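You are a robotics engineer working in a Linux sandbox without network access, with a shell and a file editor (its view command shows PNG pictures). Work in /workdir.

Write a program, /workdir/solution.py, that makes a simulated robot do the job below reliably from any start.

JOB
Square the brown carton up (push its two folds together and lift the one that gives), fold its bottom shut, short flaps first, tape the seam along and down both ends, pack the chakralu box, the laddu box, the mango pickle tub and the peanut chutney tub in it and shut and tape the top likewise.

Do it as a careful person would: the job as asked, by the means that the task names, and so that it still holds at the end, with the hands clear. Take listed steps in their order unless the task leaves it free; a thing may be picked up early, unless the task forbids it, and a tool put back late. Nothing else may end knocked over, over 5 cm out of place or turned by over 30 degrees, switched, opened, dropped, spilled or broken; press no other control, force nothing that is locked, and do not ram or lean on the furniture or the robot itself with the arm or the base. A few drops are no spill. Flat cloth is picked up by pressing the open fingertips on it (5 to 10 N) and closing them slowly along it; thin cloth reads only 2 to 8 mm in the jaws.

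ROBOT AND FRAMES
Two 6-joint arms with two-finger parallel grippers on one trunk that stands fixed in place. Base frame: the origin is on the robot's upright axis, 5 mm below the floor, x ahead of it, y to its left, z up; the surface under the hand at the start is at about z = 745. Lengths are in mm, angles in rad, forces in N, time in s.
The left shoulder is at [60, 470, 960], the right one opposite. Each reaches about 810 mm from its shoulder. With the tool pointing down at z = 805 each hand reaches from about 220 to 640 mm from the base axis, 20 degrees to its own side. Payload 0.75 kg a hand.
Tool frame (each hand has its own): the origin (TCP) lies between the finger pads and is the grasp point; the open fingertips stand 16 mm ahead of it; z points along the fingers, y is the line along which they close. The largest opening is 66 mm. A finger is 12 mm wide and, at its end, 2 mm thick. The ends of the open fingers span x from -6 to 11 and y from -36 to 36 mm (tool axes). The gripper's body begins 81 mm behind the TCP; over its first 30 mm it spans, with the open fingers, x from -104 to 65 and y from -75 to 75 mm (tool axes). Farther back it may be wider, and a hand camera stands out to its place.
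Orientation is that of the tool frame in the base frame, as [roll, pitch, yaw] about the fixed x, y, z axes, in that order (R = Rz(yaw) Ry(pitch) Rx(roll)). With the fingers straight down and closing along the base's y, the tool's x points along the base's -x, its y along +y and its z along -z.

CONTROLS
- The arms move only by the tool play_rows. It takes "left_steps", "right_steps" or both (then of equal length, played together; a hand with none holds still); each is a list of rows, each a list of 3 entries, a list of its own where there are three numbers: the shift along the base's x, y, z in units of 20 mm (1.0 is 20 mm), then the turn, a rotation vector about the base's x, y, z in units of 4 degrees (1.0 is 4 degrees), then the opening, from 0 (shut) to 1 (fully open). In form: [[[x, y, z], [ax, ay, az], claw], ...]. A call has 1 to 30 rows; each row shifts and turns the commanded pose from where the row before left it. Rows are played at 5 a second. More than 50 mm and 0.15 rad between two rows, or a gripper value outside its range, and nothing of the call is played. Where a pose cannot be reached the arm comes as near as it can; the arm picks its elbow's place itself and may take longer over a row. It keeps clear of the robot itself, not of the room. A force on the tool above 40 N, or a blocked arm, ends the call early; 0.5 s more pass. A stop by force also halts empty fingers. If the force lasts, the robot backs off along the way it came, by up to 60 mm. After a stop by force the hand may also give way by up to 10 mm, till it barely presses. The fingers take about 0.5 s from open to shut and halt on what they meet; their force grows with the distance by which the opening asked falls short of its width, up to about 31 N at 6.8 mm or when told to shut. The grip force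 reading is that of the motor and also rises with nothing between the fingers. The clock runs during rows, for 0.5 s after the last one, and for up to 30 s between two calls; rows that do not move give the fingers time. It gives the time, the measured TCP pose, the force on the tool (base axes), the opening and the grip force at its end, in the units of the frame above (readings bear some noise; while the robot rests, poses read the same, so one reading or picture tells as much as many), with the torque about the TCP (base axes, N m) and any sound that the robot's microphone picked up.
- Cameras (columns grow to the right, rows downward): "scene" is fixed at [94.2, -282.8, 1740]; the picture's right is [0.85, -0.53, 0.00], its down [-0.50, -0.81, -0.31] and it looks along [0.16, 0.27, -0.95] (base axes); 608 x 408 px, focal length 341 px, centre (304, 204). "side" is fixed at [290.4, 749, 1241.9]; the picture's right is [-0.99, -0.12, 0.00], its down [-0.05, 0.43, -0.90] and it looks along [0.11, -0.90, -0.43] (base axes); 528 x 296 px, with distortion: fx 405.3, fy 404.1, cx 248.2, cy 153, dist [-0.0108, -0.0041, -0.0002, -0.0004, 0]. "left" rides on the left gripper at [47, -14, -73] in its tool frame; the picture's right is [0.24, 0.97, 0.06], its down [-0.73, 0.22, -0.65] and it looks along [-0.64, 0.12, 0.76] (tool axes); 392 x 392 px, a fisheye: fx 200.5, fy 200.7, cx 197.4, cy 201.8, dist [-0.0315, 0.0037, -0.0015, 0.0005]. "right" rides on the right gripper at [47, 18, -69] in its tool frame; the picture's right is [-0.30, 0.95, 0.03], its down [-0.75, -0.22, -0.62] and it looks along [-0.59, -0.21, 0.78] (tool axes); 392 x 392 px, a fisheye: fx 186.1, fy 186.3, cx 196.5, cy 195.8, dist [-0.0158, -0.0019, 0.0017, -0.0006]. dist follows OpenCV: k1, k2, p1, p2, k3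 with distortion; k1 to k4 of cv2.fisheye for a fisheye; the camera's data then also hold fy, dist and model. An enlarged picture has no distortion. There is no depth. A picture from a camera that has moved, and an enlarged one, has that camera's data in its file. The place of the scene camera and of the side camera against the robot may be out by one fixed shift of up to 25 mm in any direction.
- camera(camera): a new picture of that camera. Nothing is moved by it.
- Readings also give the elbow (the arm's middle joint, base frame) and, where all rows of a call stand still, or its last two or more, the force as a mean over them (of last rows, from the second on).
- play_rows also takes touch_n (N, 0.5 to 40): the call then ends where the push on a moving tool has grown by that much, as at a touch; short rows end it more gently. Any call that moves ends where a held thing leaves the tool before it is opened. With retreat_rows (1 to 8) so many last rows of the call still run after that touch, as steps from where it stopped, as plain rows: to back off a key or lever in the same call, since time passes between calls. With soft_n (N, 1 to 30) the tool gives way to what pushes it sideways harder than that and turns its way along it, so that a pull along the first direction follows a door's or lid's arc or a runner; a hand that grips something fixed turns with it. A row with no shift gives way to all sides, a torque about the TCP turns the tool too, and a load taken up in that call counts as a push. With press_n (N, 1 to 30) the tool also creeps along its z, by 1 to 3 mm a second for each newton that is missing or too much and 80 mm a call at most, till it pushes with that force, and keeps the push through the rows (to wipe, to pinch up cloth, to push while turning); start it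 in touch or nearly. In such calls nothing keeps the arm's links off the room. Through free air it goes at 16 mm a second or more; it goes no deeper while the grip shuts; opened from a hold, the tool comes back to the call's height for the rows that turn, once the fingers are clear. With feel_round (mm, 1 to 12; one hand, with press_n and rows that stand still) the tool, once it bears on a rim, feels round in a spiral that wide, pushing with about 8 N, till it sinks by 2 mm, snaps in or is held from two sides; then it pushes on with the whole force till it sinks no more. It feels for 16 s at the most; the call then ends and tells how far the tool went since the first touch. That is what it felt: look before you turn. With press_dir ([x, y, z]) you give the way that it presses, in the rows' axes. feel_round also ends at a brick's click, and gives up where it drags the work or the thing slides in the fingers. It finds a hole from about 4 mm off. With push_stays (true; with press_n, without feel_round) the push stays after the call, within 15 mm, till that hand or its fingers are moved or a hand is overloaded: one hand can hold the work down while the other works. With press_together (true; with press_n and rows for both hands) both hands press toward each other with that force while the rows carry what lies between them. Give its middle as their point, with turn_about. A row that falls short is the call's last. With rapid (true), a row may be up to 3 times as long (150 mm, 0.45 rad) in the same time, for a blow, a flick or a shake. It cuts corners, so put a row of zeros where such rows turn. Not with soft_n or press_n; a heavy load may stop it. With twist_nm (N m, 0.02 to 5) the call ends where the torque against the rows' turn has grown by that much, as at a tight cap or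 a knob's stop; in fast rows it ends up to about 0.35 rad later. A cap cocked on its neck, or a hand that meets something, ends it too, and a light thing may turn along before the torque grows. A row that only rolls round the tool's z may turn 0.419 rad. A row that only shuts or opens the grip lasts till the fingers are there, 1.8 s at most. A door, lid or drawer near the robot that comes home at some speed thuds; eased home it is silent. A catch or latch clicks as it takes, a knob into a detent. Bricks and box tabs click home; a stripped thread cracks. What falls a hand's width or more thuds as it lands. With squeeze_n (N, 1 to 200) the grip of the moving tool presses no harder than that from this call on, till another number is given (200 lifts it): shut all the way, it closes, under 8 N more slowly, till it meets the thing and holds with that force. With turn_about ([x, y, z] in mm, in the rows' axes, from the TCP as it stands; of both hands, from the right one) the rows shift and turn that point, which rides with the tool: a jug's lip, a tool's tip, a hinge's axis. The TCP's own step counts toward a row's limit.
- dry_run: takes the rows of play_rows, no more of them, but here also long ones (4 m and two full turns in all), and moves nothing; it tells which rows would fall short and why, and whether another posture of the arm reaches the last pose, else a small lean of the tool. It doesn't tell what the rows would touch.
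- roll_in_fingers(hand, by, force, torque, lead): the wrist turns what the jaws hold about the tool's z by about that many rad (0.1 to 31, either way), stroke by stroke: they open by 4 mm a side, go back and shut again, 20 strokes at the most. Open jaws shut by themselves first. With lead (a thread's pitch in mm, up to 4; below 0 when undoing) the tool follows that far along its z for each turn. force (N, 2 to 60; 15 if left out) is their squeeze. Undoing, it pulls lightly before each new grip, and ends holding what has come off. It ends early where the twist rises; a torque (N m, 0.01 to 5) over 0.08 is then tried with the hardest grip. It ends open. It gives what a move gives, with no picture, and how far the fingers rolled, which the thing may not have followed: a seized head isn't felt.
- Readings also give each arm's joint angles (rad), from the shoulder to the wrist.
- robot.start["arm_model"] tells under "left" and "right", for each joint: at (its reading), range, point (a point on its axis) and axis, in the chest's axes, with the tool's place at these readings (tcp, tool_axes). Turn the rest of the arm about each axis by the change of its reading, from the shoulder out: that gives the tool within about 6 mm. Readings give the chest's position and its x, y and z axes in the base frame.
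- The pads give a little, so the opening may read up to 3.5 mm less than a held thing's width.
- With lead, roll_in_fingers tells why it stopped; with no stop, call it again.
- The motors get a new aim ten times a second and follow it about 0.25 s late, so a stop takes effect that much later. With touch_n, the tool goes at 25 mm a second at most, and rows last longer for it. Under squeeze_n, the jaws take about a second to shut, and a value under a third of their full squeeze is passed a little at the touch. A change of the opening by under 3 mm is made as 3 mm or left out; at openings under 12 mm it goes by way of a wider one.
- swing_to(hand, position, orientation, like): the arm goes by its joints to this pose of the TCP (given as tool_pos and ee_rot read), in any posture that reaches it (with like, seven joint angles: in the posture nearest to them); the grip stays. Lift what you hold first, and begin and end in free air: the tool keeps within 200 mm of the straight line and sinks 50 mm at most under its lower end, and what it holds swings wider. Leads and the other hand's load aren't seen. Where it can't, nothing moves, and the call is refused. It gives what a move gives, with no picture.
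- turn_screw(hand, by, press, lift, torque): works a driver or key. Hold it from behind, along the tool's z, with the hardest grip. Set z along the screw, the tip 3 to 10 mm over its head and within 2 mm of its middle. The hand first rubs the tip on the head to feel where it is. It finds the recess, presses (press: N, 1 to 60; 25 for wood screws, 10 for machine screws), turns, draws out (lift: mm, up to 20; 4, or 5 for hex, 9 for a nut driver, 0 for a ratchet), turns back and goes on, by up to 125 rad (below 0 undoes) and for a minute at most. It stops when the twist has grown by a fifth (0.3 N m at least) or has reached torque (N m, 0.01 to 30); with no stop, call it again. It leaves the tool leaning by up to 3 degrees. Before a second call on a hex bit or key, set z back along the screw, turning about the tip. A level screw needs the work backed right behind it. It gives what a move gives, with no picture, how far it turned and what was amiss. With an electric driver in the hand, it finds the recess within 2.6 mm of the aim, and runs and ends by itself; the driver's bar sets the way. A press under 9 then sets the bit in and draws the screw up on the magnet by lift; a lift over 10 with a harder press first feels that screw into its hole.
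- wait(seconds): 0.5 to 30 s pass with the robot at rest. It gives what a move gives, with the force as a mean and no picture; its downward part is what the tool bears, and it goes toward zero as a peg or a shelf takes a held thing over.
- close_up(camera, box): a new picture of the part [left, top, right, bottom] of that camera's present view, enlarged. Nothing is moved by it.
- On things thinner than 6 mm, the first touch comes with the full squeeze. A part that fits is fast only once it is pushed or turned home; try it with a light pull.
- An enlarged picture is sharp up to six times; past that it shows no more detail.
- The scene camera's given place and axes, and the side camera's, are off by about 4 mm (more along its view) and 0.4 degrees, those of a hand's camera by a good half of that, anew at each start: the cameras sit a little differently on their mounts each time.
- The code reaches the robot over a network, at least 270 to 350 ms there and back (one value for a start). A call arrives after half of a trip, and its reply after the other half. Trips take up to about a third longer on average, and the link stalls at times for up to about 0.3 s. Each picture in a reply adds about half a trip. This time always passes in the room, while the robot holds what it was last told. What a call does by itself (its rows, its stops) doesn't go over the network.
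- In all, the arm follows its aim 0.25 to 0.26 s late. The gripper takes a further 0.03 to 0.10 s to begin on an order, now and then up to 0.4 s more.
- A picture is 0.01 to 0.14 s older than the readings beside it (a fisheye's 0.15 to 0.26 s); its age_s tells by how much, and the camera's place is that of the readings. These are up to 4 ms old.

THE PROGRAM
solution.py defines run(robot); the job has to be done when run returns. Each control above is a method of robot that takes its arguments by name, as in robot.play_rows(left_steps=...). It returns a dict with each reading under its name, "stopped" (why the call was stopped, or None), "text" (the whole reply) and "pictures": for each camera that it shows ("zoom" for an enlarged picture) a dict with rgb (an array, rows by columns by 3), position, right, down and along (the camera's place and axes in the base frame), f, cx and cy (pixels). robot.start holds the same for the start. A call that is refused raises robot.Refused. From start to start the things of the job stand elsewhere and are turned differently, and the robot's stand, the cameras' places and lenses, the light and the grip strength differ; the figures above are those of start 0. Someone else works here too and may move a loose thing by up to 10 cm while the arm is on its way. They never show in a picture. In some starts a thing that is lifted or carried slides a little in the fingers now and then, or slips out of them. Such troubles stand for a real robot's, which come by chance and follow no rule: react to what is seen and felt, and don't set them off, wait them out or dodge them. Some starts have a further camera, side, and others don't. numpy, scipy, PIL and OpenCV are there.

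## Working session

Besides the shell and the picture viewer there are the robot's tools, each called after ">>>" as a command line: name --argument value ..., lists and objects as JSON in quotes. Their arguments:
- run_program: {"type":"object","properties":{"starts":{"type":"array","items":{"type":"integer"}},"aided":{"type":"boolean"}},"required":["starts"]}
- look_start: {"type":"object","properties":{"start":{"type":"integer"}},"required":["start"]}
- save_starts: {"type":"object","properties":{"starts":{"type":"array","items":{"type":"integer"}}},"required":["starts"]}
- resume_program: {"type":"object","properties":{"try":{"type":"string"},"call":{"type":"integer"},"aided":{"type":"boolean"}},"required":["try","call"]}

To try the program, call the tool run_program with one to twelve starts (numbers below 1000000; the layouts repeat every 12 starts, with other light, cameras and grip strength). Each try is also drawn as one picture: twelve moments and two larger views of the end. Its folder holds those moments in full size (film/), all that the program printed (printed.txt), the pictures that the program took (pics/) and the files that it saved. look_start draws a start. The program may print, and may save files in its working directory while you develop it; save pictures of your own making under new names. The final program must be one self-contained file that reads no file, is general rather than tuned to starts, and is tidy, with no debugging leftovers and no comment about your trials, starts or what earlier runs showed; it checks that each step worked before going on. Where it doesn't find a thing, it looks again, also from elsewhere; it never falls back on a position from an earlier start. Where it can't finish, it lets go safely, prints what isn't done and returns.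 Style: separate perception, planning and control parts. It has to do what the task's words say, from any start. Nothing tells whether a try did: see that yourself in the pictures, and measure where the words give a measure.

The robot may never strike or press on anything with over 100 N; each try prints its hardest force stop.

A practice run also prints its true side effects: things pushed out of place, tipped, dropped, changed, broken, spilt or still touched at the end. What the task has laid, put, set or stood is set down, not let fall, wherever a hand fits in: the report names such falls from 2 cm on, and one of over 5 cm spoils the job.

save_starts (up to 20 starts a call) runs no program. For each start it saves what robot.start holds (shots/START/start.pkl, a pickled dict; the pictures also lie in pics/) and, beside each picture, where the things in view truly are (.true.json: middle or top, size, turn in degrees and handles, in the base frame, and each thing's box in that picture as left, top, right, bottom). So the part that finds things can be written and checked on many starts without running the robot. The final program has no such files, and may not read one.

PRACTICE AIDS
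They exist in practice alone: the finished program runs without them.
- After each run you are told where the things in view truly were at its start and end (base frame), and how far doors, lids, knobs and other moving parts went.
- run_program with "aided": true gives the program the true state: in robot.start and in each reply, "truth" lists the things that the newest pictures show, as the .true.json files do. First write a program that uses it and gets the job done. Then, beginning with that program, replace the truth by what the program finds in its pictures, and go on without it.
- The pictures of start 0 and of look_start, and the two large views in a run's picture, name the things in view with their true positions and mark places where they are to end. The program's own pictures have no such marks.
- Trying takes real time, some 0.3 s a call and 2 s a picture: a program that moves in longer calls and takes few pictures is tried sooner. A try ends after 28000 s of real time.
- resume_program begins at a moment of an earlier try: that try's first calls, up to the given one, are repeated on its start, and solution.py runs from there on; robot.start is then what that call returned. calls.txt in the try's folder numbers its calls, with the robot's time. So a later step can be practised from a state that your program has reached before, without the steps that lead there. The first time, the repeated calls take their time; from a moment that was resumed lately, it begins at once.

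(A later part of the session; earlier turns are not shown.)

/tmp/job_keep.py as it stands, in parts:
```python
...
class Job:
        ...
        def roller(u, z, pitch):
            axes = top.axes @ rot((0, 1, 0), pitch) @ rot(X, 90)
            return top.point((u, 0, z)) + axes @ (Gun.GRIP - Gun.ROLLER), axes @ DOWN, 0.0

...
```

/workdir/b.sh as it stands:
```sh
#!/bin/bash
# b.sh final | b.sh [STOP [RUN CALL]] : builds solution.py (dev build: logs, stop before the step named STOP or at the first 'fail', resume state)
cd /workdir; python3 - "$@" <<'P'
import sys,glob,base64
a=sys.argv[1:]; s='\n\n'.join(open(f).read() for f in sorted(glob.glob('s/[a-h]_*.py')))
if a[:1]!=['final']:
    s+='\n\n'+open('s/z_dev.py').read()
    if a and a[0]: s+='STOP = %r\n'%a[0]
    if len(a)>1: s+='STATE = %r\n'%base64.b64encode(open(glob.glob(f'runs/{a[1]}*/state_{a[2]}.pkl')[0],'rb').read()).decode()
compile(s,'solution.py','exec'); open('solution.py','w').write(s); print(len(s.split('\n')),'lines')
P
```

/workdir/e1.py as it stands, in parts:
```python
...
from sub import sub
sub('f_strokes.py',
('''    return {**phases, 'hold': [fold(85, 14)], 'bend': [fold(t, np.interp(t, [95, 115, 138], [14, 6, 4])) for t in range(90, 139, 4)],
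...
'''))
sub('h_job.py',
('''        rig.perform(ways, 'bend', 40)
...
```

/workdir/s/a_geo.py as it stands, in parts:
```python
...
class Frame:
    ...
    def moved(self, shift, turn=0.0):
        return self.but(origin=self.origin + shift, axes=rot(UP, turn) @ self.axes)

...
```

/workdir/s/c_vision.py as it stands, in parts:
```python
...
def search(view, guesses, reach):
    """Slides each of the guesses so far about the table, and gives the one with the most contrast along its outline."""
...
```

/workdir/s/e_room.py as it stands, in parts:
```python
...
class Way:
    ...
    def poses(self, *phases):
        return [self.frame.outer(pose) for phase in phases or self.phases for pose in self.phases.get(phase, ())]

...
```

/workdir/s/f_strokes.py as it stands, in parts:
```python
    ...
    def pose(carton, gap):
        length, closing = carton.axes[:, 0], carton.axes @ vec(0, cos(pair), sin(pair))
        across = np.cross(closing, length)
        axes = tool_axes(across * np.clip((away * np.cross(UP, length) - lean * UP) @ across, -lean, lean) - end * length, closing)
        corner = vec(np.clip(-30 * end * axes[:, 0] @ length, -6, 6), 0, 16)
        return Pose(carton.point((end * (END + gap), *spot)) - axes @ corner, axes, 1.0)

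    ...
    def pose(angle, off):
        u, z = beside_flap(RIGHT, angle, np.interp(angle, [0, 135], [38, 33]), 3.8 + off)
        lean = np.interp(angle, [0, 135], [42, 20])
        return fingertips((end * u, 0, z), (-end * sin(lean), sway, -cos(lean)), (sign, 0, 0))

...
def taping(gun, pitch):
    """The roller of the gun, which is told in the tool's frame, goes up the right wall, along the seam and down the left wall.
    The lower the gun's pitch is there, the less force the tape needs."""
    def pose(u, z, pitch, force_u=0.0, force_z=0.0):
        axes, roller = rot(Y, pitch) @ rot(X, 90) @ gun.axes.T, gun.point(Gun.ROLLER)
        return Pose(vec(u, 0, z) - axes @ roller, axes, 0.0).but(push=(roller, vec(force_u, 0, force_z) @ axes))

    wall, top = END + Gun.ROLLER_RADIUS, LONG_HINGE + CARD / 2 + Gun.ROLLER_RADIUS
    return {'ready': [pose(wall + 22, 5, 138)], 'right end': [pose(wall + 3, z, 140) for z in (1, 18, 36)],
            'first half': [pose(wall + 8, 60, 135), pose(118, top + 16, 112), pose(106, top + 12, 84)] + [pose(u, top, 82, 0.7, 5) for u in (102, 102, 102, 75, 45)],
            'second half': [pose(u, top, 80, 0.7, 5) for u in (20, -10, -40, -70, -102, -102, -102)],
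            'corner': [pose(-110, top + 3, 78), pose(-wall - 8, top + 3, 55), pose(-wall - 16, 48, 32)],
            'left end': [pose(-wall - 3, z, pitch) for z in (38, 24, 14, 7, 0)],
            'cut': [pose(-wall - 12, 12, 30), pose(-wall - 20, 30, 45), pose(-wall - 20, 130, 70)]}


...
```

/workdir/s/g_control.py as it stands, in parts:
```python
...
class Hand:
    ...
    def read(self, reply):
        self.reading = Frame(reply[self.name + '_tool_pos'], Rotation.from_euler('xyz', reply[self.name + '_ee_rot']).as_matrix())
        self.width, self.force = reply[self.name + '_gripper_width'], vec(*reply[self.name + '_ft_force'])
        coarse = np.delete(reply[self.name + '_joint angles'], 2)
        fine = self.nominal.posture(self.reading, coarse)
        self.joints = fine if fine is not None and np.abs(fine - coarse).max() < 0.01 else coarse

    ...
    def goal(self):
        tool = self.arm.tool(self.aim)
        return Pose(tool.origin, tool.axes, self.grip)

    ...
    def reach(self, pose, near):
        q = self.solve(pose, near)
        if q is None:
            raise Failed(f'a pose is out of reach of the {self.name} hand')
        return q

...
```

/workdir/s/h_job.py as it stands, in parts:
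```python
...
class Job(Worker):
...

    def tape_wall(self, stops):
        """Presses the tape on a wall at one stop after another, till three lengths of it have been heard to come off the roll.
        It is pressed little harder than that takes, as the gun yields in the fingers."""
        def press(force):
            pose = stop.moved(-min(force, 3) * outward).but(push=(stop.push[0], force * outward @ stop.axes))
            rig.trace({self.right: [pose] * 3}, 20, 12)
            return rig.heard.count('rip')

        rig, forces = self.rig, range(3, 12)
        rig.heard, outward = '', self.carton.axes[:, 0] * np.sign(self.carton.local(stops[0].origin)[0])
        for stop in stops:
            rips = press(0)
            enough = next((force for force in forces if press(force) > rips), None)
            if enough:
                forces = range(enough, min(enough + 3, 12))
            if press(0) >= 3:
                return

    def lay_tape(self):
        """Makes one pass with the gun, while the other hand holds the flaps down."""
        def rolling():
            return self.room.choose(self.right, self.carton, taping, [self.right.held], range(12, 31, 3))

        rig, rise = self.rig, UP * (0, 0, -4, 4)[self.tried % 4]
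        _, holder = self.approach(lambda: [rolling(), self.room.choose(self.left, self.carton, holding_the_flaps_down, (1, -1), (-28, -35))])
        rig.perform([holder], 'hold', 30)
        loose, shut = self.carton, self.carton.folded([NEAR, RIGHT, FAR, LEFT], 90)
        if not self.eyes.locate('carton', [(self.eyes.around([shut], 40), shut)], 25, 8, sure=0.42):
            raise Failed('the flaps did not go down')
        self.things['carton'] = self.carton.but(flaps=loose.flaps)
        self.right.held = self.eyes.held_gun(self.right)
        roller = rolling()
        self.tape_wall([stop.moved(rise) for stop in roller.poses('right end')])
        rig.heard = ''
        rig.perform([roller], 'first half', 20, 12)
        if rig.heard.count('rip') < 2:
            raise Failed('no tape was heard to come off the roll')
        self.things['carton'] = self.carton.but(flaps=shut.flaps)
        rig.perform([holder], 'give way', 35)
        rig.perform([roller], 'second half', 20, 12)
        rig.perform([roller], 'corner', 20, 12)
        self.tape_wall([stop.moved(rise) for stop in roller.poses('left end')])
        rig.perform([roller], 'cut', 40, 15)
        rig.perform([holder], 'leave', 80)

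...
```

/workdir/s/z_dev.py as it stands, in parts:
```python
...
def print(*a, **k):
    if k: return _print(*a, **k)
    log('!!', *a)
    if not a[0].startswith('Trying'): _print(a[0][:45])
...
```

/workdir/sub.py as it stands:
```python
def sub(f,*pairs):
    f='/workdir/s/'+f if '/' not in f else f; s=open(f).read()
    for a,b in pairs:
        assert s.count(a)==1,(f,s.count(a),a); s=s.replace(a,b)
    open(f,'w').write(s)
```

```bash
cd /workdir; f(){ awk -v a=$2 -v b=$3 '{n=substr($1,2)+0} n>=a&&n<=b' runs/097_start$1/log.txt | cut -c1-200; }; f 70 335 380 | grep -v ' F0.0 '; echo; f 65 425 461 | grep -v ' F0.0 ' | cut -c1-150; echo; f 64 770 806 | grep -v ' F0.0 ' | cut -c1-150
```

```text
#335       press z1 F7.0 read [119.  -2.   6.] p141 w22.2 true [129.   8.  -6.] p138 c [3. 6.] rips 0
#336       press z1 F8.0 read [118.  -2.   6.] p141 w22.2 true [128.   9.  -6.] p138 c [3. 6.] rips 0
#337       press z1 F9.0 read [112.  -4.   5.] p142 w22.5 true [122.   5.  -8.] p138 c [-3.  6.] rips 0
#338       press z1 F10.0 read [111.  -3.   4.] p142 w22.5 true [121.   5.  -8.] p139 c [-4.  7.] rips 0
#339       press z1 F11.0 read [103.  -3.   5.] p143 w22.5 true [114.   6. -10.] p139 c [-12.   7.] rips 0
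#342       press z18 F3.0 read [116.  -2.  22.] p141 w22.2 true [124.   9.  12.] p139 c [-12.   7.] rips 0
#343       press z18 F4.0 read [112.  -2.  24.] p142 w22.2 true [119.  12.  15.] p139 c [-12.   7.] rips 0
#344       press z18 F5.0 read [110.  -1.  24.] p142 w21.9 true [117.  11.  16.] p140 c [-12.   7.] rips 0
#345       press z18 F6.0 read [107.  -1.  26.] p142 w21.9 true [114.  13.  18.] p140 c [-12.   7.] rips 0
#346       press z18 F7.0 read [107.  -1.  26.] p142 w21.9 true [114.  13.  18.] p140 c [-12.   7.] rips 0
#347 play_rows heard: rip
#347       press z18 F8.0 read [107.  -1.  26.] p142 w21.9 true [114.  11.  17.] p140 c [-12.   7.] rips 1
#350 play_rows heard: rip
#350       press z36 F8.0 read [107.  -1.  42.] p142 w21.9 true [113.  10.  34.] p140 c [-12.   7.] rips 2
#355      first half r [ 13.2   0.8 -14.9] F16 w25 roller [112.9   1.7  48.7] | c [ 410. -162.  865.] -51 0 tip 1 sk 90 [90, 90, 90, 90]
#355 !! Trying to tape the bottom: no tape was heard to come off the roll.
#362 play_rows heard: snap
#372      ready r [0.8 0.8 1.6] F7 w46
#378   see tape [ 653.6 -437.6  767. ] 41.9 [154, 190] r40
#379   see carton NOT FOUND [58, 230] r40
#380   see carton [ 371.5 -125.   864.5] -49.2 roll 0 skew 89 | err [-7.9 -2.5  0.8] 0.1 roll 0 tip 0 skew 89 [[53, 88, -1, -1], [-1, -1, -1, -1]] [186, 229] r150

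#425       press z7 F5.0 read [-120.   -3.    7.] p12 w24.5 true [-138.  -37.  -22.] p23 c [-9.  1.] rips 1
#428       press z-0 F3.0 read [-120.   -2.   -2.] p13 w24.5 true [-137.  -33.  -29.] p23 c [-9.  1.] rips 1
#429       press z-0 F4.0 read [-120.   -2.   -2.] p13 w24.5 true [-137.  -33.  -29.] p23 c [-9.  1.] rips 1
#430       press z-0 F5.0 read [-118.   -4.   -0.] p12 w24.5 true [-137.  -38.  -30.] p23 c [-9.  1.] rips 1
#433 play_rows heard: snap
#433      cut r [ 1.  -0.4  2.6] F9 w23 roller [-157.1   -2.1  127.7] | c [ 403. -173.  865.] -50 0 tip -0 sk 90 [90, 90, 90, 90]
#435      leave l [0.4 0.1 0.7] F7 w0 | c [ 403. -173.  865.] -50 0 tip -0 sk 90 [90, 90, 90, 90]
#447      ready r [1.4 0.5 0.4] F6 w46
#453   see tape [ 691.4 -283.8  768. ] 40.7 [168, 173] r40
#454   see carton [ 403.  -171.9  865.5] -50.2 roll 0 skew 89 | err [-0.4  1.2  0.9] 0.1 roll 0 tip 0 skew 90 [[90, 90, -1, -1], [1, -1, -1, -1]] [179
#455    taped True
#461    taped False
#461 !! Trying to tape the bottom: the tape does not run all the way.

#770 play_rows heard: rip
#770       press z14 F3.0 read [-122.   -0.   13.] p27 w21.9 true [-121.    2.   10.] p28 c [5. 4.] rips 3
#773 play_rows heard: snap
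#773      cut r [ 0.9 -0.7  0.3] F12 w22 roller [-146.     1.8  130. ] | c [ 418. -177.  791.] -52 0 tip -0 sk 90 [90, 90, 90, 90]
#774      leave l [-0.9  1.   0.4] F7 w0 | c [ 418. -177.  791.] -52 0 tip -0 sk 90 [90, 90, 90, 90]
#787      ready r [ 0.7  0.6 -1.4] F7 w46
#793   see tape [ 562.2 -373.6  767.5] 29.2 [190, 199] r40
#794   see carton [ 411.6 -176.4  790.8] -51.1 roll 0 skew 89 | err [-6.9  0.9  0. ] 0.7 roll 0 tip -0 skew 90 [[90, 90, -1, -1], [-1, -1, -1, -1]] [1
#795    taped True
#802    taped True
#806    taped False
#806 !! Trying to tape the top: the tape does not run all the way.
```

```bash
cd /workdir && f(){ awk -v a=$2 -v b=$3 '{n=substr($1,2)+0} n>=a&&n<=b' runs/097_start$1/log.txt | cut -c1-200; }; f 70 305 334 | grep -v ' F0.0 '; echo; f 65 365 424 | grep -v ' F0.0 \|heard: rip' | cut -c1-170; echo; f 64 738 762 | grep -v ' F0.0 \|heard: rip' | cut -c1-150; grep -h 'roller err' runs/097*/log.txt | awk '{$1="";$2="";$3=""; printf "%s;", $0}'
```

```text
#307  at ['over', 'reach', 'lift'] r  0.30
#309   see tape [ 644.5 -442.6  767. ] 41.1 | err [-9.5 -4.6  1. ] -0.9 tilt 0 [151, 162] r20
#310      over r [ 0.6  0.2 -0.8] F5 w46
#312   see tape [ 644.3 -443.   767. ] 41.1 | err [-9.7 -5.   1. ] -0.9 tilt 0 [143, 162] r20
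#313      reach r [-1.  -0.4 -0.5] F12 w46
#317      lift r [-0.4 -0.4 -3. ] F18 w22
#326  at ['right end', 'first half', 'second half'] r  0.33 l  0.23
#327      hold l [ 6.6 -4.6 45.9] F21 w33 | c [ 420. -175.  864.] -52 0 tip 0 sk 90 [90, 90, 90, 90]
#328   see carton [ 413.3 -176.2  864.5] -52.3 roll 0 skew 90 | err [-6.9 -1.2  0.7] -0.6 roll 0 tip 0 skew 90 [[90, 90, 90, 90], [1, -1, 1, 0]] [92, 136] r25
#329   held gun [ 1.9 -0.2  0.3 -0.4 -0.9  0.7] [[40, 77], [58, 82]]
#329     roller err [-4.4 -9.1  2.1]
#331       press z1 F3.0 read [123.   1.   4.] p140 w21.9 true [128.   9.  -1.] p139 c [3. 6.] rips 0
#332       press z1 F4.0 read [123.   1.   4.] p140 w21.9 true [128.  11.  -2.] p139 c [3. 6.] rips 0
#333       press z1 F5.0 read [120.  -1.   5.] p140 w22.2 true [128.  10.  -4.] p138 c [3. 6.] rips 0
#334       press z1 F6.0 read [120.  -1.   5.] p140 w22.2 true [128.  10.  -4.] p138 c [3. 6.] rips 0

#366      lift r [ 0.1 -1.1 -0.3] F17 w22
#374  at ['right end', 'first half', 'second half'] r  0.34 l  0.20
#375      hold l [ 7.8 -4.4 46.8] F22 w33 | c [ 409. -182.  865.] -52 0 tip 0 sk 90 [90, 90, 90, 90]
#376   see carton [ 407.9 -180.4  865.5] -51.6 roll 0 skew 90 | err [-0.6  1.7  0.8] 0.1 roll 0 tip 0 skew 90 [[90, 90, 90, 90], [1, -1, 1, 0]] [162, 175] r25
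#377   held gun [ 1.9  0.2  1.8 -0.2 -4.2  0.2] [[30, 66], [53, 66]]
#377     roller err [-1.6  1.8 -0.1]
#379       press z1 F3.0 read [122.  -1.   5.] p140 w22.1 true [128.  -2.  -2.] p138 c [ 2. -1.] rips 0
#380       press z1 F4.0 read [121.  -1.   5.] p140 w22.1 true [127.  -0.  -2.] p138 c [ 2. -1.] rips 0
#381       press z1 F5.0 read [120.  -1.   5.] p141 w22.1 true [127.  -1.  -4.] p137 c [ 2. -1.] rips 0
#382       press z1 F6.0 read [118.  -2.   6.] p141 w22.4 true [128.  -2.  -9.] p135 c [ 2. -1.] rips 0
#383       press z1 F7.0 read [115.  -3.   8.] p141 w23.1 true [128.   1. -12.] p134 c [ 2. -1.] rips 0
#384       press z1 F8.0 read [115.  -3.   8.] p141 w23.1 true [127.   3. -11.] p135 c [ 2. -1.] rips 0
#385       press z1 F9.0 read [110.  -3.   6.] p142 w23.5 true [123.  -2. -15.] p135 c [-3.  0.] rips 0
#386       press z1 F10.0 read [110.  -3.   6.] p142 w23.5 true [123.  -2. -15.] p135 c [-3.  1.] rips 0
#387       press z1 F11.0 read [105.  -3.   7.] p143 w23.5 true [116.  -0. -13.] p136 c [-9.  1.] rips 0
#390       press z18 F3.0 read [116.  -1.  23.] p141 w22.1 true [120.   1.  13.] p138 c [-9.  1.] rips 0
#391       press z18 F4.0 read [114.  -2.  23.] p141 w22.1 true [119.   1.  13.] p138 c [-9.  1.] rips 0
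#392       press z18 F5.0 read [112.  -1.  25.] p141 w22.1 true [117.   4.  16.] p139 c [-9.  1.] rips 0
#393       press z18 F6.0 read [112.  -0.  25.] p141 w22.1 true [117.   2.  15.] p138 c [-9.  1.] rips 1
#396       press z36 F6.0 read [112.  -2.  43.] p142 w22.1 true [116.   1.  34.] p139 c [-9.  1.] rips 2
#401      first half r [ 7.9 -2.5 -1.7] F7 w25 roller [103.  -12.   63.8] | c [ 403. -173.  865.] -50 0 tip -0 sk 90 [90, 90, 90, 90]
#403      give way l [10.1  0.3 44.5] F27 w0 | c [ 403. -173.  865.] -50 0 tip 0 sk 90 [90, 90, 90, 90]
#405      second half r [ 0.7 -0.3  0.1] F8 w24 roller [-76.3 -14.2  63.9] | c [ 403. -173.  865.] -50 0 tip 0 sk 90 [90, 90, 90, 90]
#408      corner r [ 0.3 -0.9  1.1] F15 w22 roller [-141.3  -15.7   46.2] | c [ 403. -173.  865.] -50 0 tip 0 sk 90 [90, 90, 90, 90]
#410       press z38 F3.0 read [-126.   -2.   39.] p13 w23.5 true [-136.  -26.   18.] p20 c [-9.  1.] rips 1
#413       press z24 F3.0 read [-125.   -2.   24.] p13 w23.8 true [-137.  -27.    1.] p21 c [-9.  1.] rips 1
#414       press z24 F4.0 read [-124.   -2.   24.] p13 w23.8 true [-137.  -29.    1.] p21 c [-9.  1.] rips 1
#415       press z24 F5.0 read [-122.   -2.   26.] p12 w24.1 true [-137.  -31.   -0.] p22 c [-9.  1.] rips 1
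#418       press z14 F3.0 read [-122.   -1.   13.] p13 w24.1 true [-137.  -32.  -12.] p22 c [-9.  1.] rips 1
#419       press z14 F4.0 read [-120.   -3.   14.] p12 w24.1 true [-138.  -33.  -14.] p23 c [-9.  1.] rips 1
#420       press z14 F5.0 read [-120.   -3.   14.] p13 w24.5 true [-138.  -33.  -14.] p23 c [-9.  1.] rips 1
#423       press z7 F3.0 read [-121.   -2.    7.] p12 w24.5 true [-137.  -34.  -20.] p22 c [-9.  1.] rips 1
#424       press z7 F4.0 read [-120.   -2.    7.] p12 w24.5 true [-138.  -34.  -21.] p23 c [-9.  1.] rips 1

#738  at ['right end', 'first half', 'second half'] r  0.34 l  0.15
#739      hold l [13.3 -4.9 47. ] F24 w33 | c [ 418. -177.  791.] -52 0 tip -0 sk 90 [90, 90, 90, 90]
#740   see carton [ 412.7 -175.6  790.8] -51.7 roll 0 skew 90 | err [-5.8  1.5  0.1] 0.1 roll 0 tip -0 skew 90 [[90, 90, 90, 90], [90, -1, 90, 90]] [7
#741   held gun [-0.3 -0.1  0.7 -0.7  1.8 -0.2] [[53, 90], [59, 82]]
#741     roller err [-4.9 -8.1  1.6]
#743       press z1 F3.0 read [125.   1.   2.] p140 w21.9 true [130.   5.   1.] p140 c [5. 4.] rips 0
#744       press z1 F4.0 read [124.   0.   0.] p140 w21.9 true [131.   4.  -4.] p139 c [5. 4.] rips 1
#747 play_rows heard: snap, rip
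#747       press z18 F4.0 read [123.  -0.  19.] p140 w21.9 true [130.   5.  15.] p139 c [5. 4.] rips 2
#750       press z36 F4.0 read [123.  -0.  37.] p140 w21.9 true [130.   5.  33.] p139 c [5. 4.] rips 3
#755      first half r [ 0.9 -1.7 -1.5] F11 w22 roller [51.6  1.5 63.8] | c [ 418. -177.  791.] -52 0 tip -0 sk 90 [90, 90, 90, 90]
#757      give way l [13.   0.7 44.4] F19 w0 | c [ 418. -177.  791.] -52 0 tip -0 sk 90 [90, 90, 90, 90]
#759      second half r [ 1.4  0.1 -1.5] F11 w22 roller [-94.4   2.9  63.7] | c [ 418. -177.  791.] -52 0 tip -0 sk 90 [90, 90, 90, 90]
#762      corner r [ 1.3 -0.6  0.4] F17 w22 roller [-136.6    3.4   50. ] | c [ 418. -177.  791.] -52 0 tip -0 sk 90 [90, 90, 90, 90]
   [-0.8 -2.3 3.3];   [0.6 0.8 0.6];   [-1.3 0.9 -3.2];   [-1.7 2.8 -2. ];   [-1.7 0.5 1.2];   [-2.3 0.2 0. ];   [ 0.2 1. -0.7];   [ 0.6 0.3 -0.9];   [-5.1 -5.5 -0.6];   [-4.9 -8.1 1.6];   [-5.3 -4.4 1.5];   [-1.6 1.8 -0.1];   [-1.6 -0.5 0.3];   [-1.9 -0.8 -1.6];   [ 1.7 -2.8 0.9];   [ 0.8 -3.3 1.6];   [-0.4 6.1 1. ];   [-0.5 5.7 2. ];   [2.1 9.2 2.9];   [ 3.4 13.3 0.8];   [-4.4 -9.1 2.1];   [ -4.2 -11.8 0.8];   [-4.6 -5.8 2.3];
```

```bash
cd /workdir && cat > t35.py <<'E'
import re,glob,sys
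for f in sorted(glob.glob('runs/%s_start*/log.txt'%sys.argv[1])):
    out=[];last=None;end=''
    for l in open(f):
        if '== tape' in l: end=l.split()[4][:3]
        if 'roller err' in l or '== ' in l:
            if out: print(f[5:16],*out)
            out=[end,re.sub(r'\s+',' ',l.split('err')[1].strip())] if 'roller' in l else []; last=None; r0=0
        if '!!' in l: out.append('FAIL')
        m=re.search(r'press z(-?\d+) F(\S+) read \[(.*?)\] p(\d+) w(\S+)(?: true \[(.*?)\] p(\d+))?.* rips (\d+)',l)
        if not m: continue
        rd=[float(x) for x in m[3].split()]
        if (rd[0]>0)!=(sys.argv[2]=='r'): continue
        if m[1]!=last: out.append('| z'+m[1]+':'); last=m[1]
        r=int(m[8]); 
        if float(m[2])>0 or r>r0: out.append('%d(%d/%s)%s'%(float(m[2]),rd[2],'%d'%float(m[6].split()[2]) if m[6] else '?','*'*(r-r0)))
        r0=r
E
python3 t35.py 097 r | cut -c1-250; echo; python3 t35.py 097 l | cut -c1-220
```

```text
097_start60 bot [-0.8 -2.3 3.3] | z1: 3(4/2)* | z18: 3(22/15)* | z36: 3(40/34)*
097_start60 top [0.6 0.8 0.6] | z1: 3(1/-4)** | z18: 3(21/15)*
097_start60 FAIL
097_start61 bot [-1.3 0.9 -3.2] | z1: 3(3/5)* | z18: 3(20/21)* | z36: 3(38/36)*
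097_start61 top [-1.7 2.8 -2. ] | z1: 3(2/3)* | z18: 3(20/18)* | z36: 3(38/36)*
097_start61 FAIL
097_start62 bot [-1.7 0.5 1.2] | z1: 3(6/2)* | z18: 3(22/20)* | z36: 3(39/35)*
097_start62 top [-2.3 0.2 0. ] | z1: 3(2/-1)* | z18: 3(23/20)* | z36: 3(41/39)*
097_start62 FAIL
097_start63 bot [ 0.2 1. -0.7] | z1: 3(4/3)* | z18: 3(19/18)* | z36: 3(38/37)*
097_start63 top [ 0.6 0.3 -0.9] | z1: 3(0/-5)** | z18: 3(20/16)*
097_start63 FAIL
097_start64 bot [-5.1 -5.5 -0.6] | z1: 3(3/3)* | z18: 3(20/19)* | z36: 3(38/37)*
097_start64 top [-4.9 -8.1 1.6] | z1: 3(2/1) 4(0/-4)* | z18: 4(19/15)* | z36: 4(37/33)* FAIL
097_start64 top [-5.3 -4.4 1.5] | z1: 3(3/0)* | z18: 3(19/17)* | z36: 3(38/35)*
097_start64 FAIL
097_start65 bot [-1.6 1.8 -0.1] | z1: 3(5/-2) 4(5/-2) 5(5/-4) 6(6/-9) 7(8/-12) 8(8/-11) 9(6/-15) 10(6/-15) 11(7/-13) | z18: 3(23/13) 4(23/13) 5(25/16) 6(25/15)* | z36: 6(43/34)* FAIL
097_start65 bot [-1.6 -0.5 0.3] | z1: 3(5/1)* | z18: 3(22/19)* | z36: 3(39/35)*
097_start65 top [-1.9 -0.8 -1.6] | z1: 3(5/-1)** | z18: 3(22/16)*
097_start65 FAIL
097_start66 FAIL FAIL FAIL FAIL FAIL FAIL FAIL FAIL
097_start66 FAIL
097_start67 bot [ 1.7 -2.8 0.9] | z1: 3(2/0)* | z18: 3(21/17)* | z36: 3(38/35)*
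097_start67 top [ 0.8 -3.3 1.6] | z1: 3(4/3)* | z18: 3(20/17)* | z36: 3(37/33)*
097_start67 FAIL
097_start68 bot [-0.4 6.1 1. ] | z1: 3(5/3)* | z18: 3(21/17)* | z36: 3(39/35)*
097_start68 top [-0.5 5.7 2. ] | z1: 3(4/2)* | z18: 3(21/17)* | z36: 3(38/36)*
097_start68 FAIL
097_start69 bot [2.1 9.2 2.9] | z1: 3(4/1)* | z18: 3(22/18)* | z36: 3(39/35)*
097_start69 top [ 3.4 13.3 0.8] | z1: 3(1/-1)** | z18: 3(22/18)*
097_start69 FAIL
097_start70 bot [-4.4 -9.1 2.1] | z1: 3(4/-1) 4(4/-2) 5(5/-4) 6(5/-4) 7(6/-6) 8(6/-6) 9(5/-8) 10(4/-8) 11(5/-10) | z18: 3(22/12) 4(24/15) 5(24/16) 6(26/18) 7(26/18) 8(26/17)* | z36: 8(42/34)* FAIL
097_start70 bot [ -4.2 -11.8 0.8] | z1: 3(4/0)* | z18: 3(21/17)* | z36: 3(40/35)*
097_start70 top [-4.6 -5.8 2.3] | z1: 3(5/1)* | z18: 3(19/14)* | z36: 3(39/28) 4(39/27) 5(40/26)
097_start70 FAIL
097_start71 FAIL FAIL FAIL FAIL FAIL FAIL FAIL FAIL
097_start71 FAIL

097_start60 bot [-0.8 -2.3 3.3] | z38: 3(40/36)* | z24: 3(24/20)* | z14: 3(14/9)*
097_start60 top [0.6 0.8 0.6] | z38: 3(41/37) 4(41/37)* | z24: 4(25/18)* | z14: 4(13/5)*
097_start60 FAIL
097_start61 bot [-1.3 0.9 -3.2] | z38: 3(38/32)* | z24: 3(22/16)* | z14: 3(12/3)*
097_start61 top [-1.7 2.8 -2. ] | z38: 3(40/37) 4(39/33)* | z24: 4(24/18)* | z14: 4(14/7)*
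097_start61 FAIL
097_start62 bot [-1.7 0.5 1.2] | z38: 3(42/40)* | z24: 3(25/23)* | z14: 3(15/13) 4(16/14) 5(16/13) | z7: 3(8/7)*
097_start62 top [-2.3 0.2 0. ] | z38: 3(41/37)* | z24: 3(25/20) 4(26/22)* | z14: 4(12/6)*
097_start62 FAIL
097_start63 bot [ 0.2 1. -0.7] | z38: 3(40/38)* | z24: 3(25/22)* | z14: 3(15/13)*
097_start63 top [ 0.6 0.3 -0.9] | z38: 3(39/37)* | z24: 3(26/24) 4(25/19)* | z14: 4(14/7)*
097_start63 FAIL
097_start64 bot [-5.1 -5.5 -0.6] | z38: 3(40/38)* | z24: 3(23/20)* | z14: 3(13/10)*
097_start64 top [-4.9 -8.1 1.6] | z38: 3(39/37)* | z24: 3(23/21)* | z14: 3(13/10)* FAIL
097_start64 top [-5.3 -4.4 1.5] | z38: 3(39/36) 4(39/37)* | z24: 4(22/20)* | z14: 4(14/11)*
097_start64 FAIL
097_start65 bot [-1.6 1.8 -0.1] | z38: 3(39/18)* | z24: 3(24/1) 4(24/1) 5(26/0) | z14: 3(13/-12) 4(14/-14) 5(14/-14) | z7: 3(7/-20) 4(7/-21) 5(7/-22) | z-0: 3(-2/-29) 4(-2/-29) 5(0/-30) FAIL
097_start65 bot [-1.6 -0.5 0.3] | z38: 3(42/39)* | z24: 3(26/22) 4(26/22)* | z14: 4(18/10)*
097_start65 top [-1.9 -0.8 -1.6] | z38: 3(41/32) 4(41/30) 5(42/26) 6(44/24)* | z24: 6(27/6)* | z14: 6(17/-7)*
097_start65 FAIL
097_start66 FAIL FAIL FAIL FAIL FAIL FAIL FAIL FAIL
097_start66 FAIL
097_start67 bot [ 1.7 -2.8 0.9] | z38: 3(41/34)* | z24: 3(25/18)* | z14: 3(14/6)*
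097_start67 top [ 0.8 -3.3 1.6] | z38: 3(40/34)* | z24: 3(25/17)* | z14: 3(16/7)*
097_start67 FAIL
097_start68 bot [-0.4 6.1 1. ] | z38: 3(41/39)* | z24: 3(24/22)* | z14: 3(14/12)*
097_start68 top [-0.5 5.7 2. ] | z38: 3(39/37)* | z24: 3(23/19)* | z14: 3(12/8)*
097_start68 FAIL
097_start69 bot [2.1 9.2 2.9] | z38: 3(38/34)* | z24: 3(24/19)* | z14: 3(13/6)*
097_start69 top [ 3.4 13.3 0.8] | z38: 3(41/37) 4(41/36)* | z24: 4(24/14)* | z14: 4(14/4)*
097_start69 FAIL
097_start70 bot [-4.4 -9.1 2.1] FAIL
097_start70 bot [ -4.2 -11.8 0.8] | z38: 3(43/39)* | z24: 3(26/25) 4(26/23)* | z14: 4(15/12)*
097_start70 top [-4.6 -5.8 2.3] | z38: 3(42/31)* | z24: 3(26/13)* | z14: 3(14/1) 4(15/1) 5(14/-3)*
097_start70 FAIL
097_start71 FAIL FAIL FAIL FAIL FAIL FAIL FAIL FAIL
097_start71 FAIL
```

```bash
cd /workdir && python3 - <<'E'
import sys; sys.path.insert(0,'/workdir')
from sub import sub
sub('f_strokes.py',("{'ready': [pose(wall + 22, 5, 138)], 'right end': [pose(wall + 3, z, 140) for z in (1, 18, 36)],","{'ready': [pose(wall + 22, 9, 138)], 'right end': [pose(wall + 3, z, 140) for z in (5, 22, 39)],"))
sub('h_job.py',("def tape_wall(self, stops):","def tape_wall(self, stops, hardest):"),
("rig, forces = self.rig, range(3, 12)","rig, forces = self.rig, range(3, hardest + 1)"),
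("forces = range(enough, min(enough + 3, 12))","forces = range(enough, min(enough + 2, hardest) + 1)"),
("for stop in roller.poses('right end')])","for stop in roller.poses('right end')], 7)"),
("for stop in roller.poses('left end')])","for stop in roller.poses('left end')], 11)"),
("UP * (0, 0, -4, 4)[self.tried % 4]","UP * (0, 0, -4, 3)[self.tried % 4]"))
E
tail -30 /tmp/fd.txt | cut -c1-200; (timeout 560 python3 fk.py 0 1 2 3 4 5 > /tmp/a.txt 2>&1 &  timeout 560 python3 fk.py 6 7 8 9 10 11 > /tmp/b.txt 2>&1; wait); tail -n 12 /tmp/a.txt /tmp/b.txt | cut -c1-200
```

```text
8 rest 0 [ 625 -351] 126 tape(564 -351 95) 16s tidy NR shifting[({'leaflet': -11}, np.float64(0.35))]
1 rest 1 [ 472 -502] 154 21s flat NR laying the gun down[]
6 rest 1 [ 634 -331] 173 tape(730 -522 155) 139s tape there is no free place
7 rest 3 [ 620 -465] -145 tape(325 -592 -145) 13s flat NR laying the gun down[]
1 rest 1 [ 542 -284] 58 7s flat NR clasping[({'tape': -10}, np.float64(0.29))]
5 rest 1 [ 450 -358] 48 7s flat NR clasping[({'tape': -20}, np.float64(0.29))]
6 rest 3 [ 493 -569] 129 tape(713 -338 47) 13s flat NR laying the gun down[]
==> /tmp/a.txt <==
   shifted laddu box [ 302. -395.] [ 302. -485.] 0 for square the carton up
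Trying to square the carton up: the fingertips slid off the raised fold.
FAILED    calls 120 robot time 307 cpu 1
== layout 4
   shifted chakralu box [255. 243.] [345. 399.] 0 for square the carton up
Trying to square the carton up: the fingertips slid off the raised fold.
FAILED    calls 113 robot time 295 cpu 1
== layout 5
   shifted chakralu box [428. 282.] [428. 372.] 0 for square the carton up
   square the carton up ['lower', 'hover'] l  ease 0.35 r {'peanut': 4} ease 0.23 [479.   9.] -81 90 1s
Trying to square the carton up: the fingertips slid off the raised fold.
FAILED    calls 118 robot time 297 cpu 2

==> /tmp/b.txt <==
== layout 9
   shifted chakralu box [312. 256.] [372. 360.] 0 for square the carton up
Trying to square the carton up: the fingertips slid off the raised fold.
FAILED    calls 116 robot time 299 cpu 1
== layout 10
   shifted peanut chutney tub [ 430. -307.] [ 534. -367.] 0 for square the carton up
Trying to square the carton up: the fingertips slid off the raised fold.
FAILED    calls 111 robot time 282 cpu 1
== layout 11
   shifted mango pickle tub [ 531. -264.] [ 609. -309.] 0 for square the carton up
Trying to square the carton up: the fingertips slid off the raised fold.
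FAILED    calls 120 robot time 298 cpu 1
```

```bash
cd /workdir && cat fk.py | cut -c1-220; cat fd2.sh; cat fd.py | cut -c1-220; wc -l /tmp/fd.txt; grep -c . /tmp/fd.txt; head -5 /tmp/fd.txt | cut -c1-150
```

```text
# kinematic stand-in for the whole job: python3 fk.py [-v] LAYOUT...
from nl import *
V='-v' in sys.argv
_hem=Way.hemmed; SEEN=[]
def hem(w,g):
    _hem(w,g); w.why=getattr(w,'why',{})|{k.split()[0]:round(float(x)) for k,x in g.items() if x<8}; SEEN.append(w); del SEEN[:-300]
Way.hemmed=hem
_ch=Room.choose
def ch(room,*a,**k):
    SEEN.clear()
    try: return _ch(room,*a,**k)
    except Failed as e: raise NoRoom(str(e)+str([(w.why,round(w.ease,2)) for w in sorted(SEEN,key=lambda w:-w.gap)[:1]]))
Room.choose=ch
_br=Hand.braced; Hand.braced=lambda h,p,n:_br(h,p,n) if h.held else p
class Fake:
    class Refused(Exception): pass
    def __init__(s,i):
        s.start=pickle.load(open(f'/workdir/shots/{i}/start.pkl','rb')); s.r={k:v for k,v in s.start.items() if k!='pictures'}|dict(stopped=None,text=''); s.n=0; s.t=0
    def bind(s,job): s.job=job; s.h={h.name:h for h in job.rig.hands}; s.told={n:h.told for n,h in s.h.items()}; s.w={}
    def put(s,h,near=None):
        H=s.h[h]; old=np.delete(s.r[h+'_joint angles'],2); q=H.nominal.posture(s.told[h],old if near is None else near)
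        if q is None or H.arm.margin(q)<0: print('   OUT OF REACH',h,s.told[h].origin); return
        s.r[h+'_joint angles']=np.insert(q,2,0)
    def done(s,t):
        for h,H in s.h.items():
            if np.abs(np.delete(s.r[h+'_joint angles'],2)-H.aim).max()>0.2: print('   POSTURE',h)
            T=H.nominal.tool(H.aim); s.r.update({h+'_tool_pos':T.origin,h+'_ee_rot':Rotation.from_matrix(T.axes).as_euler('xyz'),h+'_joint angles':np.insert(H.aim,2,0)})
        s.n+=1; s.t+=t+0.35; return dict(s.r,heard='rip '*5)
    def play_rows(s,**kw):
        for h in s.h:
            for d,w,g in kw.get(h+'_steps',[]):
                n=len(kw[h+'_steps']); assert n<=30 and np.linalg.norm(d)<=2.5 and np.linalg.norm(w)*4<=8.59
                s.told[h]=Frame(s.told[h].origin+np.array(d)*20,from_rotvec(np.radians(w)*4)@s.told[h].axes); s.put(h)
                if g>0: s.w[h]=0
                elif 'squeeze_n' in kw: s.w[h]=21 if kw['squeeze_n']>100 else 53
                s.r[h+'_gripper_width']=max(66*g,s.w.get(h,0))
        return s.done(n/5+0.5)
    def swing_to(s,hand,position,orientation,like):
        s.told[hand]=Frame(position,Rotation.from_euler('xyz',orientation).as_matrix()); s.put(hand,np.delete(like,2)); return s.done(2)
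    def wait(s,seconds): return s.done(seconds)
def world(i):
    T=truths(i); c=flat_truth(T); table=c.solid().lowest(); W={'carton':c}
    ex=json.load(open('/workdir/extra.json')).get(str(i),{}); T=ex|T
    for n,g in {'tape gun':Gun(BASE.origin,BASE.axes),**GOODS}.items():
        t=T[n.replace('tape','red tape')]; W[n]=g.moved(t['centre'],t['yaw']).rested(table)
    t=T['carton leaflet']; l=Leaflet(t['centre'],rot(UP,t['yaw'])); W['leaflet']=l.moved(-l.axes[:,1]*81).rested(table)
    return W,table
def setup(i):
    r=Fake(i); job=Job(r); r.bind(job); W,table=world(i); E=job.eyes
    def find(name,*g):
        if name=='carton' and job.todo[0][0].startswith('find'): g=[W[name]]
        job.things[name]=g[0]; return True
    def locate(name,tries,reach,span,**k): job.things[name]=W[name] if reach>200 else tries[0][1]; return True
    E.find=find; E.locate=locate; E.overhead=E.around=E.from_hand=lambda *a:None; E.moved_things=lambda:[]; E.flap_angles=lambda *f:[80]*len(f); E.taped=lambda *a:True; E.held_gun=lambda h:h.held
    import nl; nl.calibrate=lambda c,s,shots:((c,np.zeros(6),list(shots)),np.ones((1,2)))
    job.rig.feel=lambda steps:job.rig.trace({h:[h.goal.moved(4.5*s)] for h,s in steps.items()},20)
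    job.TRIES=1
    return r,job
def short(n): return n.split()[0]
if __name__=='__main__':
  for i in [int(a) for a in sys.argv[1:] if a.isdigit()]:
    r,job=setup(i); t0=time.time(); print('== layout',i); ap=job.approach; sa=job.shift; bad=[]
    def approach(plan):
        t=time.time(); ways=ap(plan); m=min(w.merit for w in ways)
        if V or m<9 or time.time()-t>15: print('  ',job.todo[0][0],list(ways[0].phases)[1:3],*['%s %s ease %.2f'%(w.hand.name[0],w.why or '',w.ease) for w in ways],job.carton.origin[:2].round(),round(job.carton.yaw),job.
        return ways
    def shift(n,g):
        a=job.things[n]; sa(n,g); print('   shifted',n,a.origin[:2].round(),job.things[n].origin[:2].round(),round(job.things[n].yaw-a.yaw),'for',job.todo[0][0])
    job.approach=approach; job.shift=shift
    while job.todo and job.attempt(*job.todo[0]): job.todo.pop(0)
    print('FAILED' if job.todo else '','   calls',r.n,'robot time %.0f'%r.t,'cpu %.0f'%(time.time()-t0))
#!/bin/bash
(timeout 560 python3 fd2.py $@ 0 1 2 3 4 5 > /tmp/a.txt 2>&1 & timeout 560 python3 fd2.py $@ 6 7 8 9 10 11 > /tmp/b.txt 2>&1; wait); cat /tmp/a.txt /tmp/b.txt | cut -c1-200 | sed 's/np.float64//g' | head -50
# fd.py REST WHICH LAYOUT..: kinematic stand-in with the gun slipping at the start of pass WHICH (1 bottom, 3 top) and resting in attitude REST
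from fk import *
rest,which=int(sys.argv[1]),int(sys.argv[2])
for i in map(int,sys.argv[3:]):
    r,job=setup(i); job.TRIES=2; t0=time.time(); print('== layout',i); n=[0]; hg=job.eyes.held_gun; mv=job.move
    def held(h):
        n[0]+=1
        if n[0]==(1 if which==1 else 2):
            r.w['right']=0; h.width=0; fi=job.eyes.find
            def find(name,*g):
                job.eyes.find=fi; a=g[0]; return fi(name,a.but(axes=rot(UP,a.yaw)@Gun.RESTS[rest]).rested(job.room.table))
            job.eyes.find=find; raise Failed('slip')
        return hg(h)
    job.eyes.held_gun=held
    def move(n,p):
        a=job.things[n]; t=time.time(); mv(n,p); b=job.things[n]
        if job.tried or 'gun' in job.todo[0][0]: print('   moved',n,a.origin[:2].round(),round(a.yaw),a.axes[2],'->',b.origin[:2].round(),round(b.yaw),'%.0fs'%(time.time()-t))
    job.move=move
    while job.todo and job.attempt(*job.todo[0]):
        if job.todo.pop(0)[0]=='tape the bottom' and which==1: job.todo=[]
    print('FAILED' if job.todo else '','   cpu %.0f'%(time.time()-t0))
7 /tmp/fd.txt
7
8 rest 0 [ 625 -351] 126 tape(564 -351 95) 16s tidy NR shifting[({'leaflet': -11}, np.float64(0.35))]
1 rest 1 [ 472 -502] 154 21s flat NR laying the gun down[]
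6 rest 1 [ 634 -331] 173 tape(730 -522 155) 139s tape there is no free place
7 rest 3 [ 620 -465] -145 tape(325 -592 -145) 13s flat NR laying the gun down[]
1 rest 1 [ 542 -284] 58 7s flat NR clasping[({'tape': -10}, np.float64(0.29))]
```

```bash
cd /workdir && python3 - <<'E'
s=open('fk.py').read()
s=s.replace("    job.TRIES=1\n","""    pf=job.rig.perform
    def perform(ways,phase,*a):
        pf(ways,phase,*a); h=job.right
        if phase=='bend': h.joints=h.reach(h.goal.moved(UP*14),h.aim)
    job.rig.perform=perform
    job.TRIES=1
""")
open('fk.py','w').write(s)
E
(timeout 560 python3 fk.py 0 1 2 3 4 5 > /tmp/a.txt 2>&1 &  timeout 560 python3 fk.py 6 7 8 9 10 11 > /tmp/b.txt 2>&1; wait); cat /tmp/a.txt /tmp/b.txt | grep -E 'calls|Trying|OUT|POST' | cut -c1-200; ./b.sh ''
```

```text
    calls 589 robot time 1915 cpu 10
    calls 625 robot time 2002 cpu 14
    calls 554 robot time 1854 cpu 6
    calls 617 robot time 2004 cpu 7
    calls 604 robot time 1963 cpu 43
    calls 650 robot time 2060 cpu 28
    calls 634 robot time 2026 cpu 11
    calls 572 robot time 1917 cpu 9
    calls 595 robot time 1933 cpu 43
    calls 593 robot time 1957 cpu 46
    calls 567 robot time 1863 cpu 9
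    calls 630 robot time 1993 cpu 18
2193 lines
```

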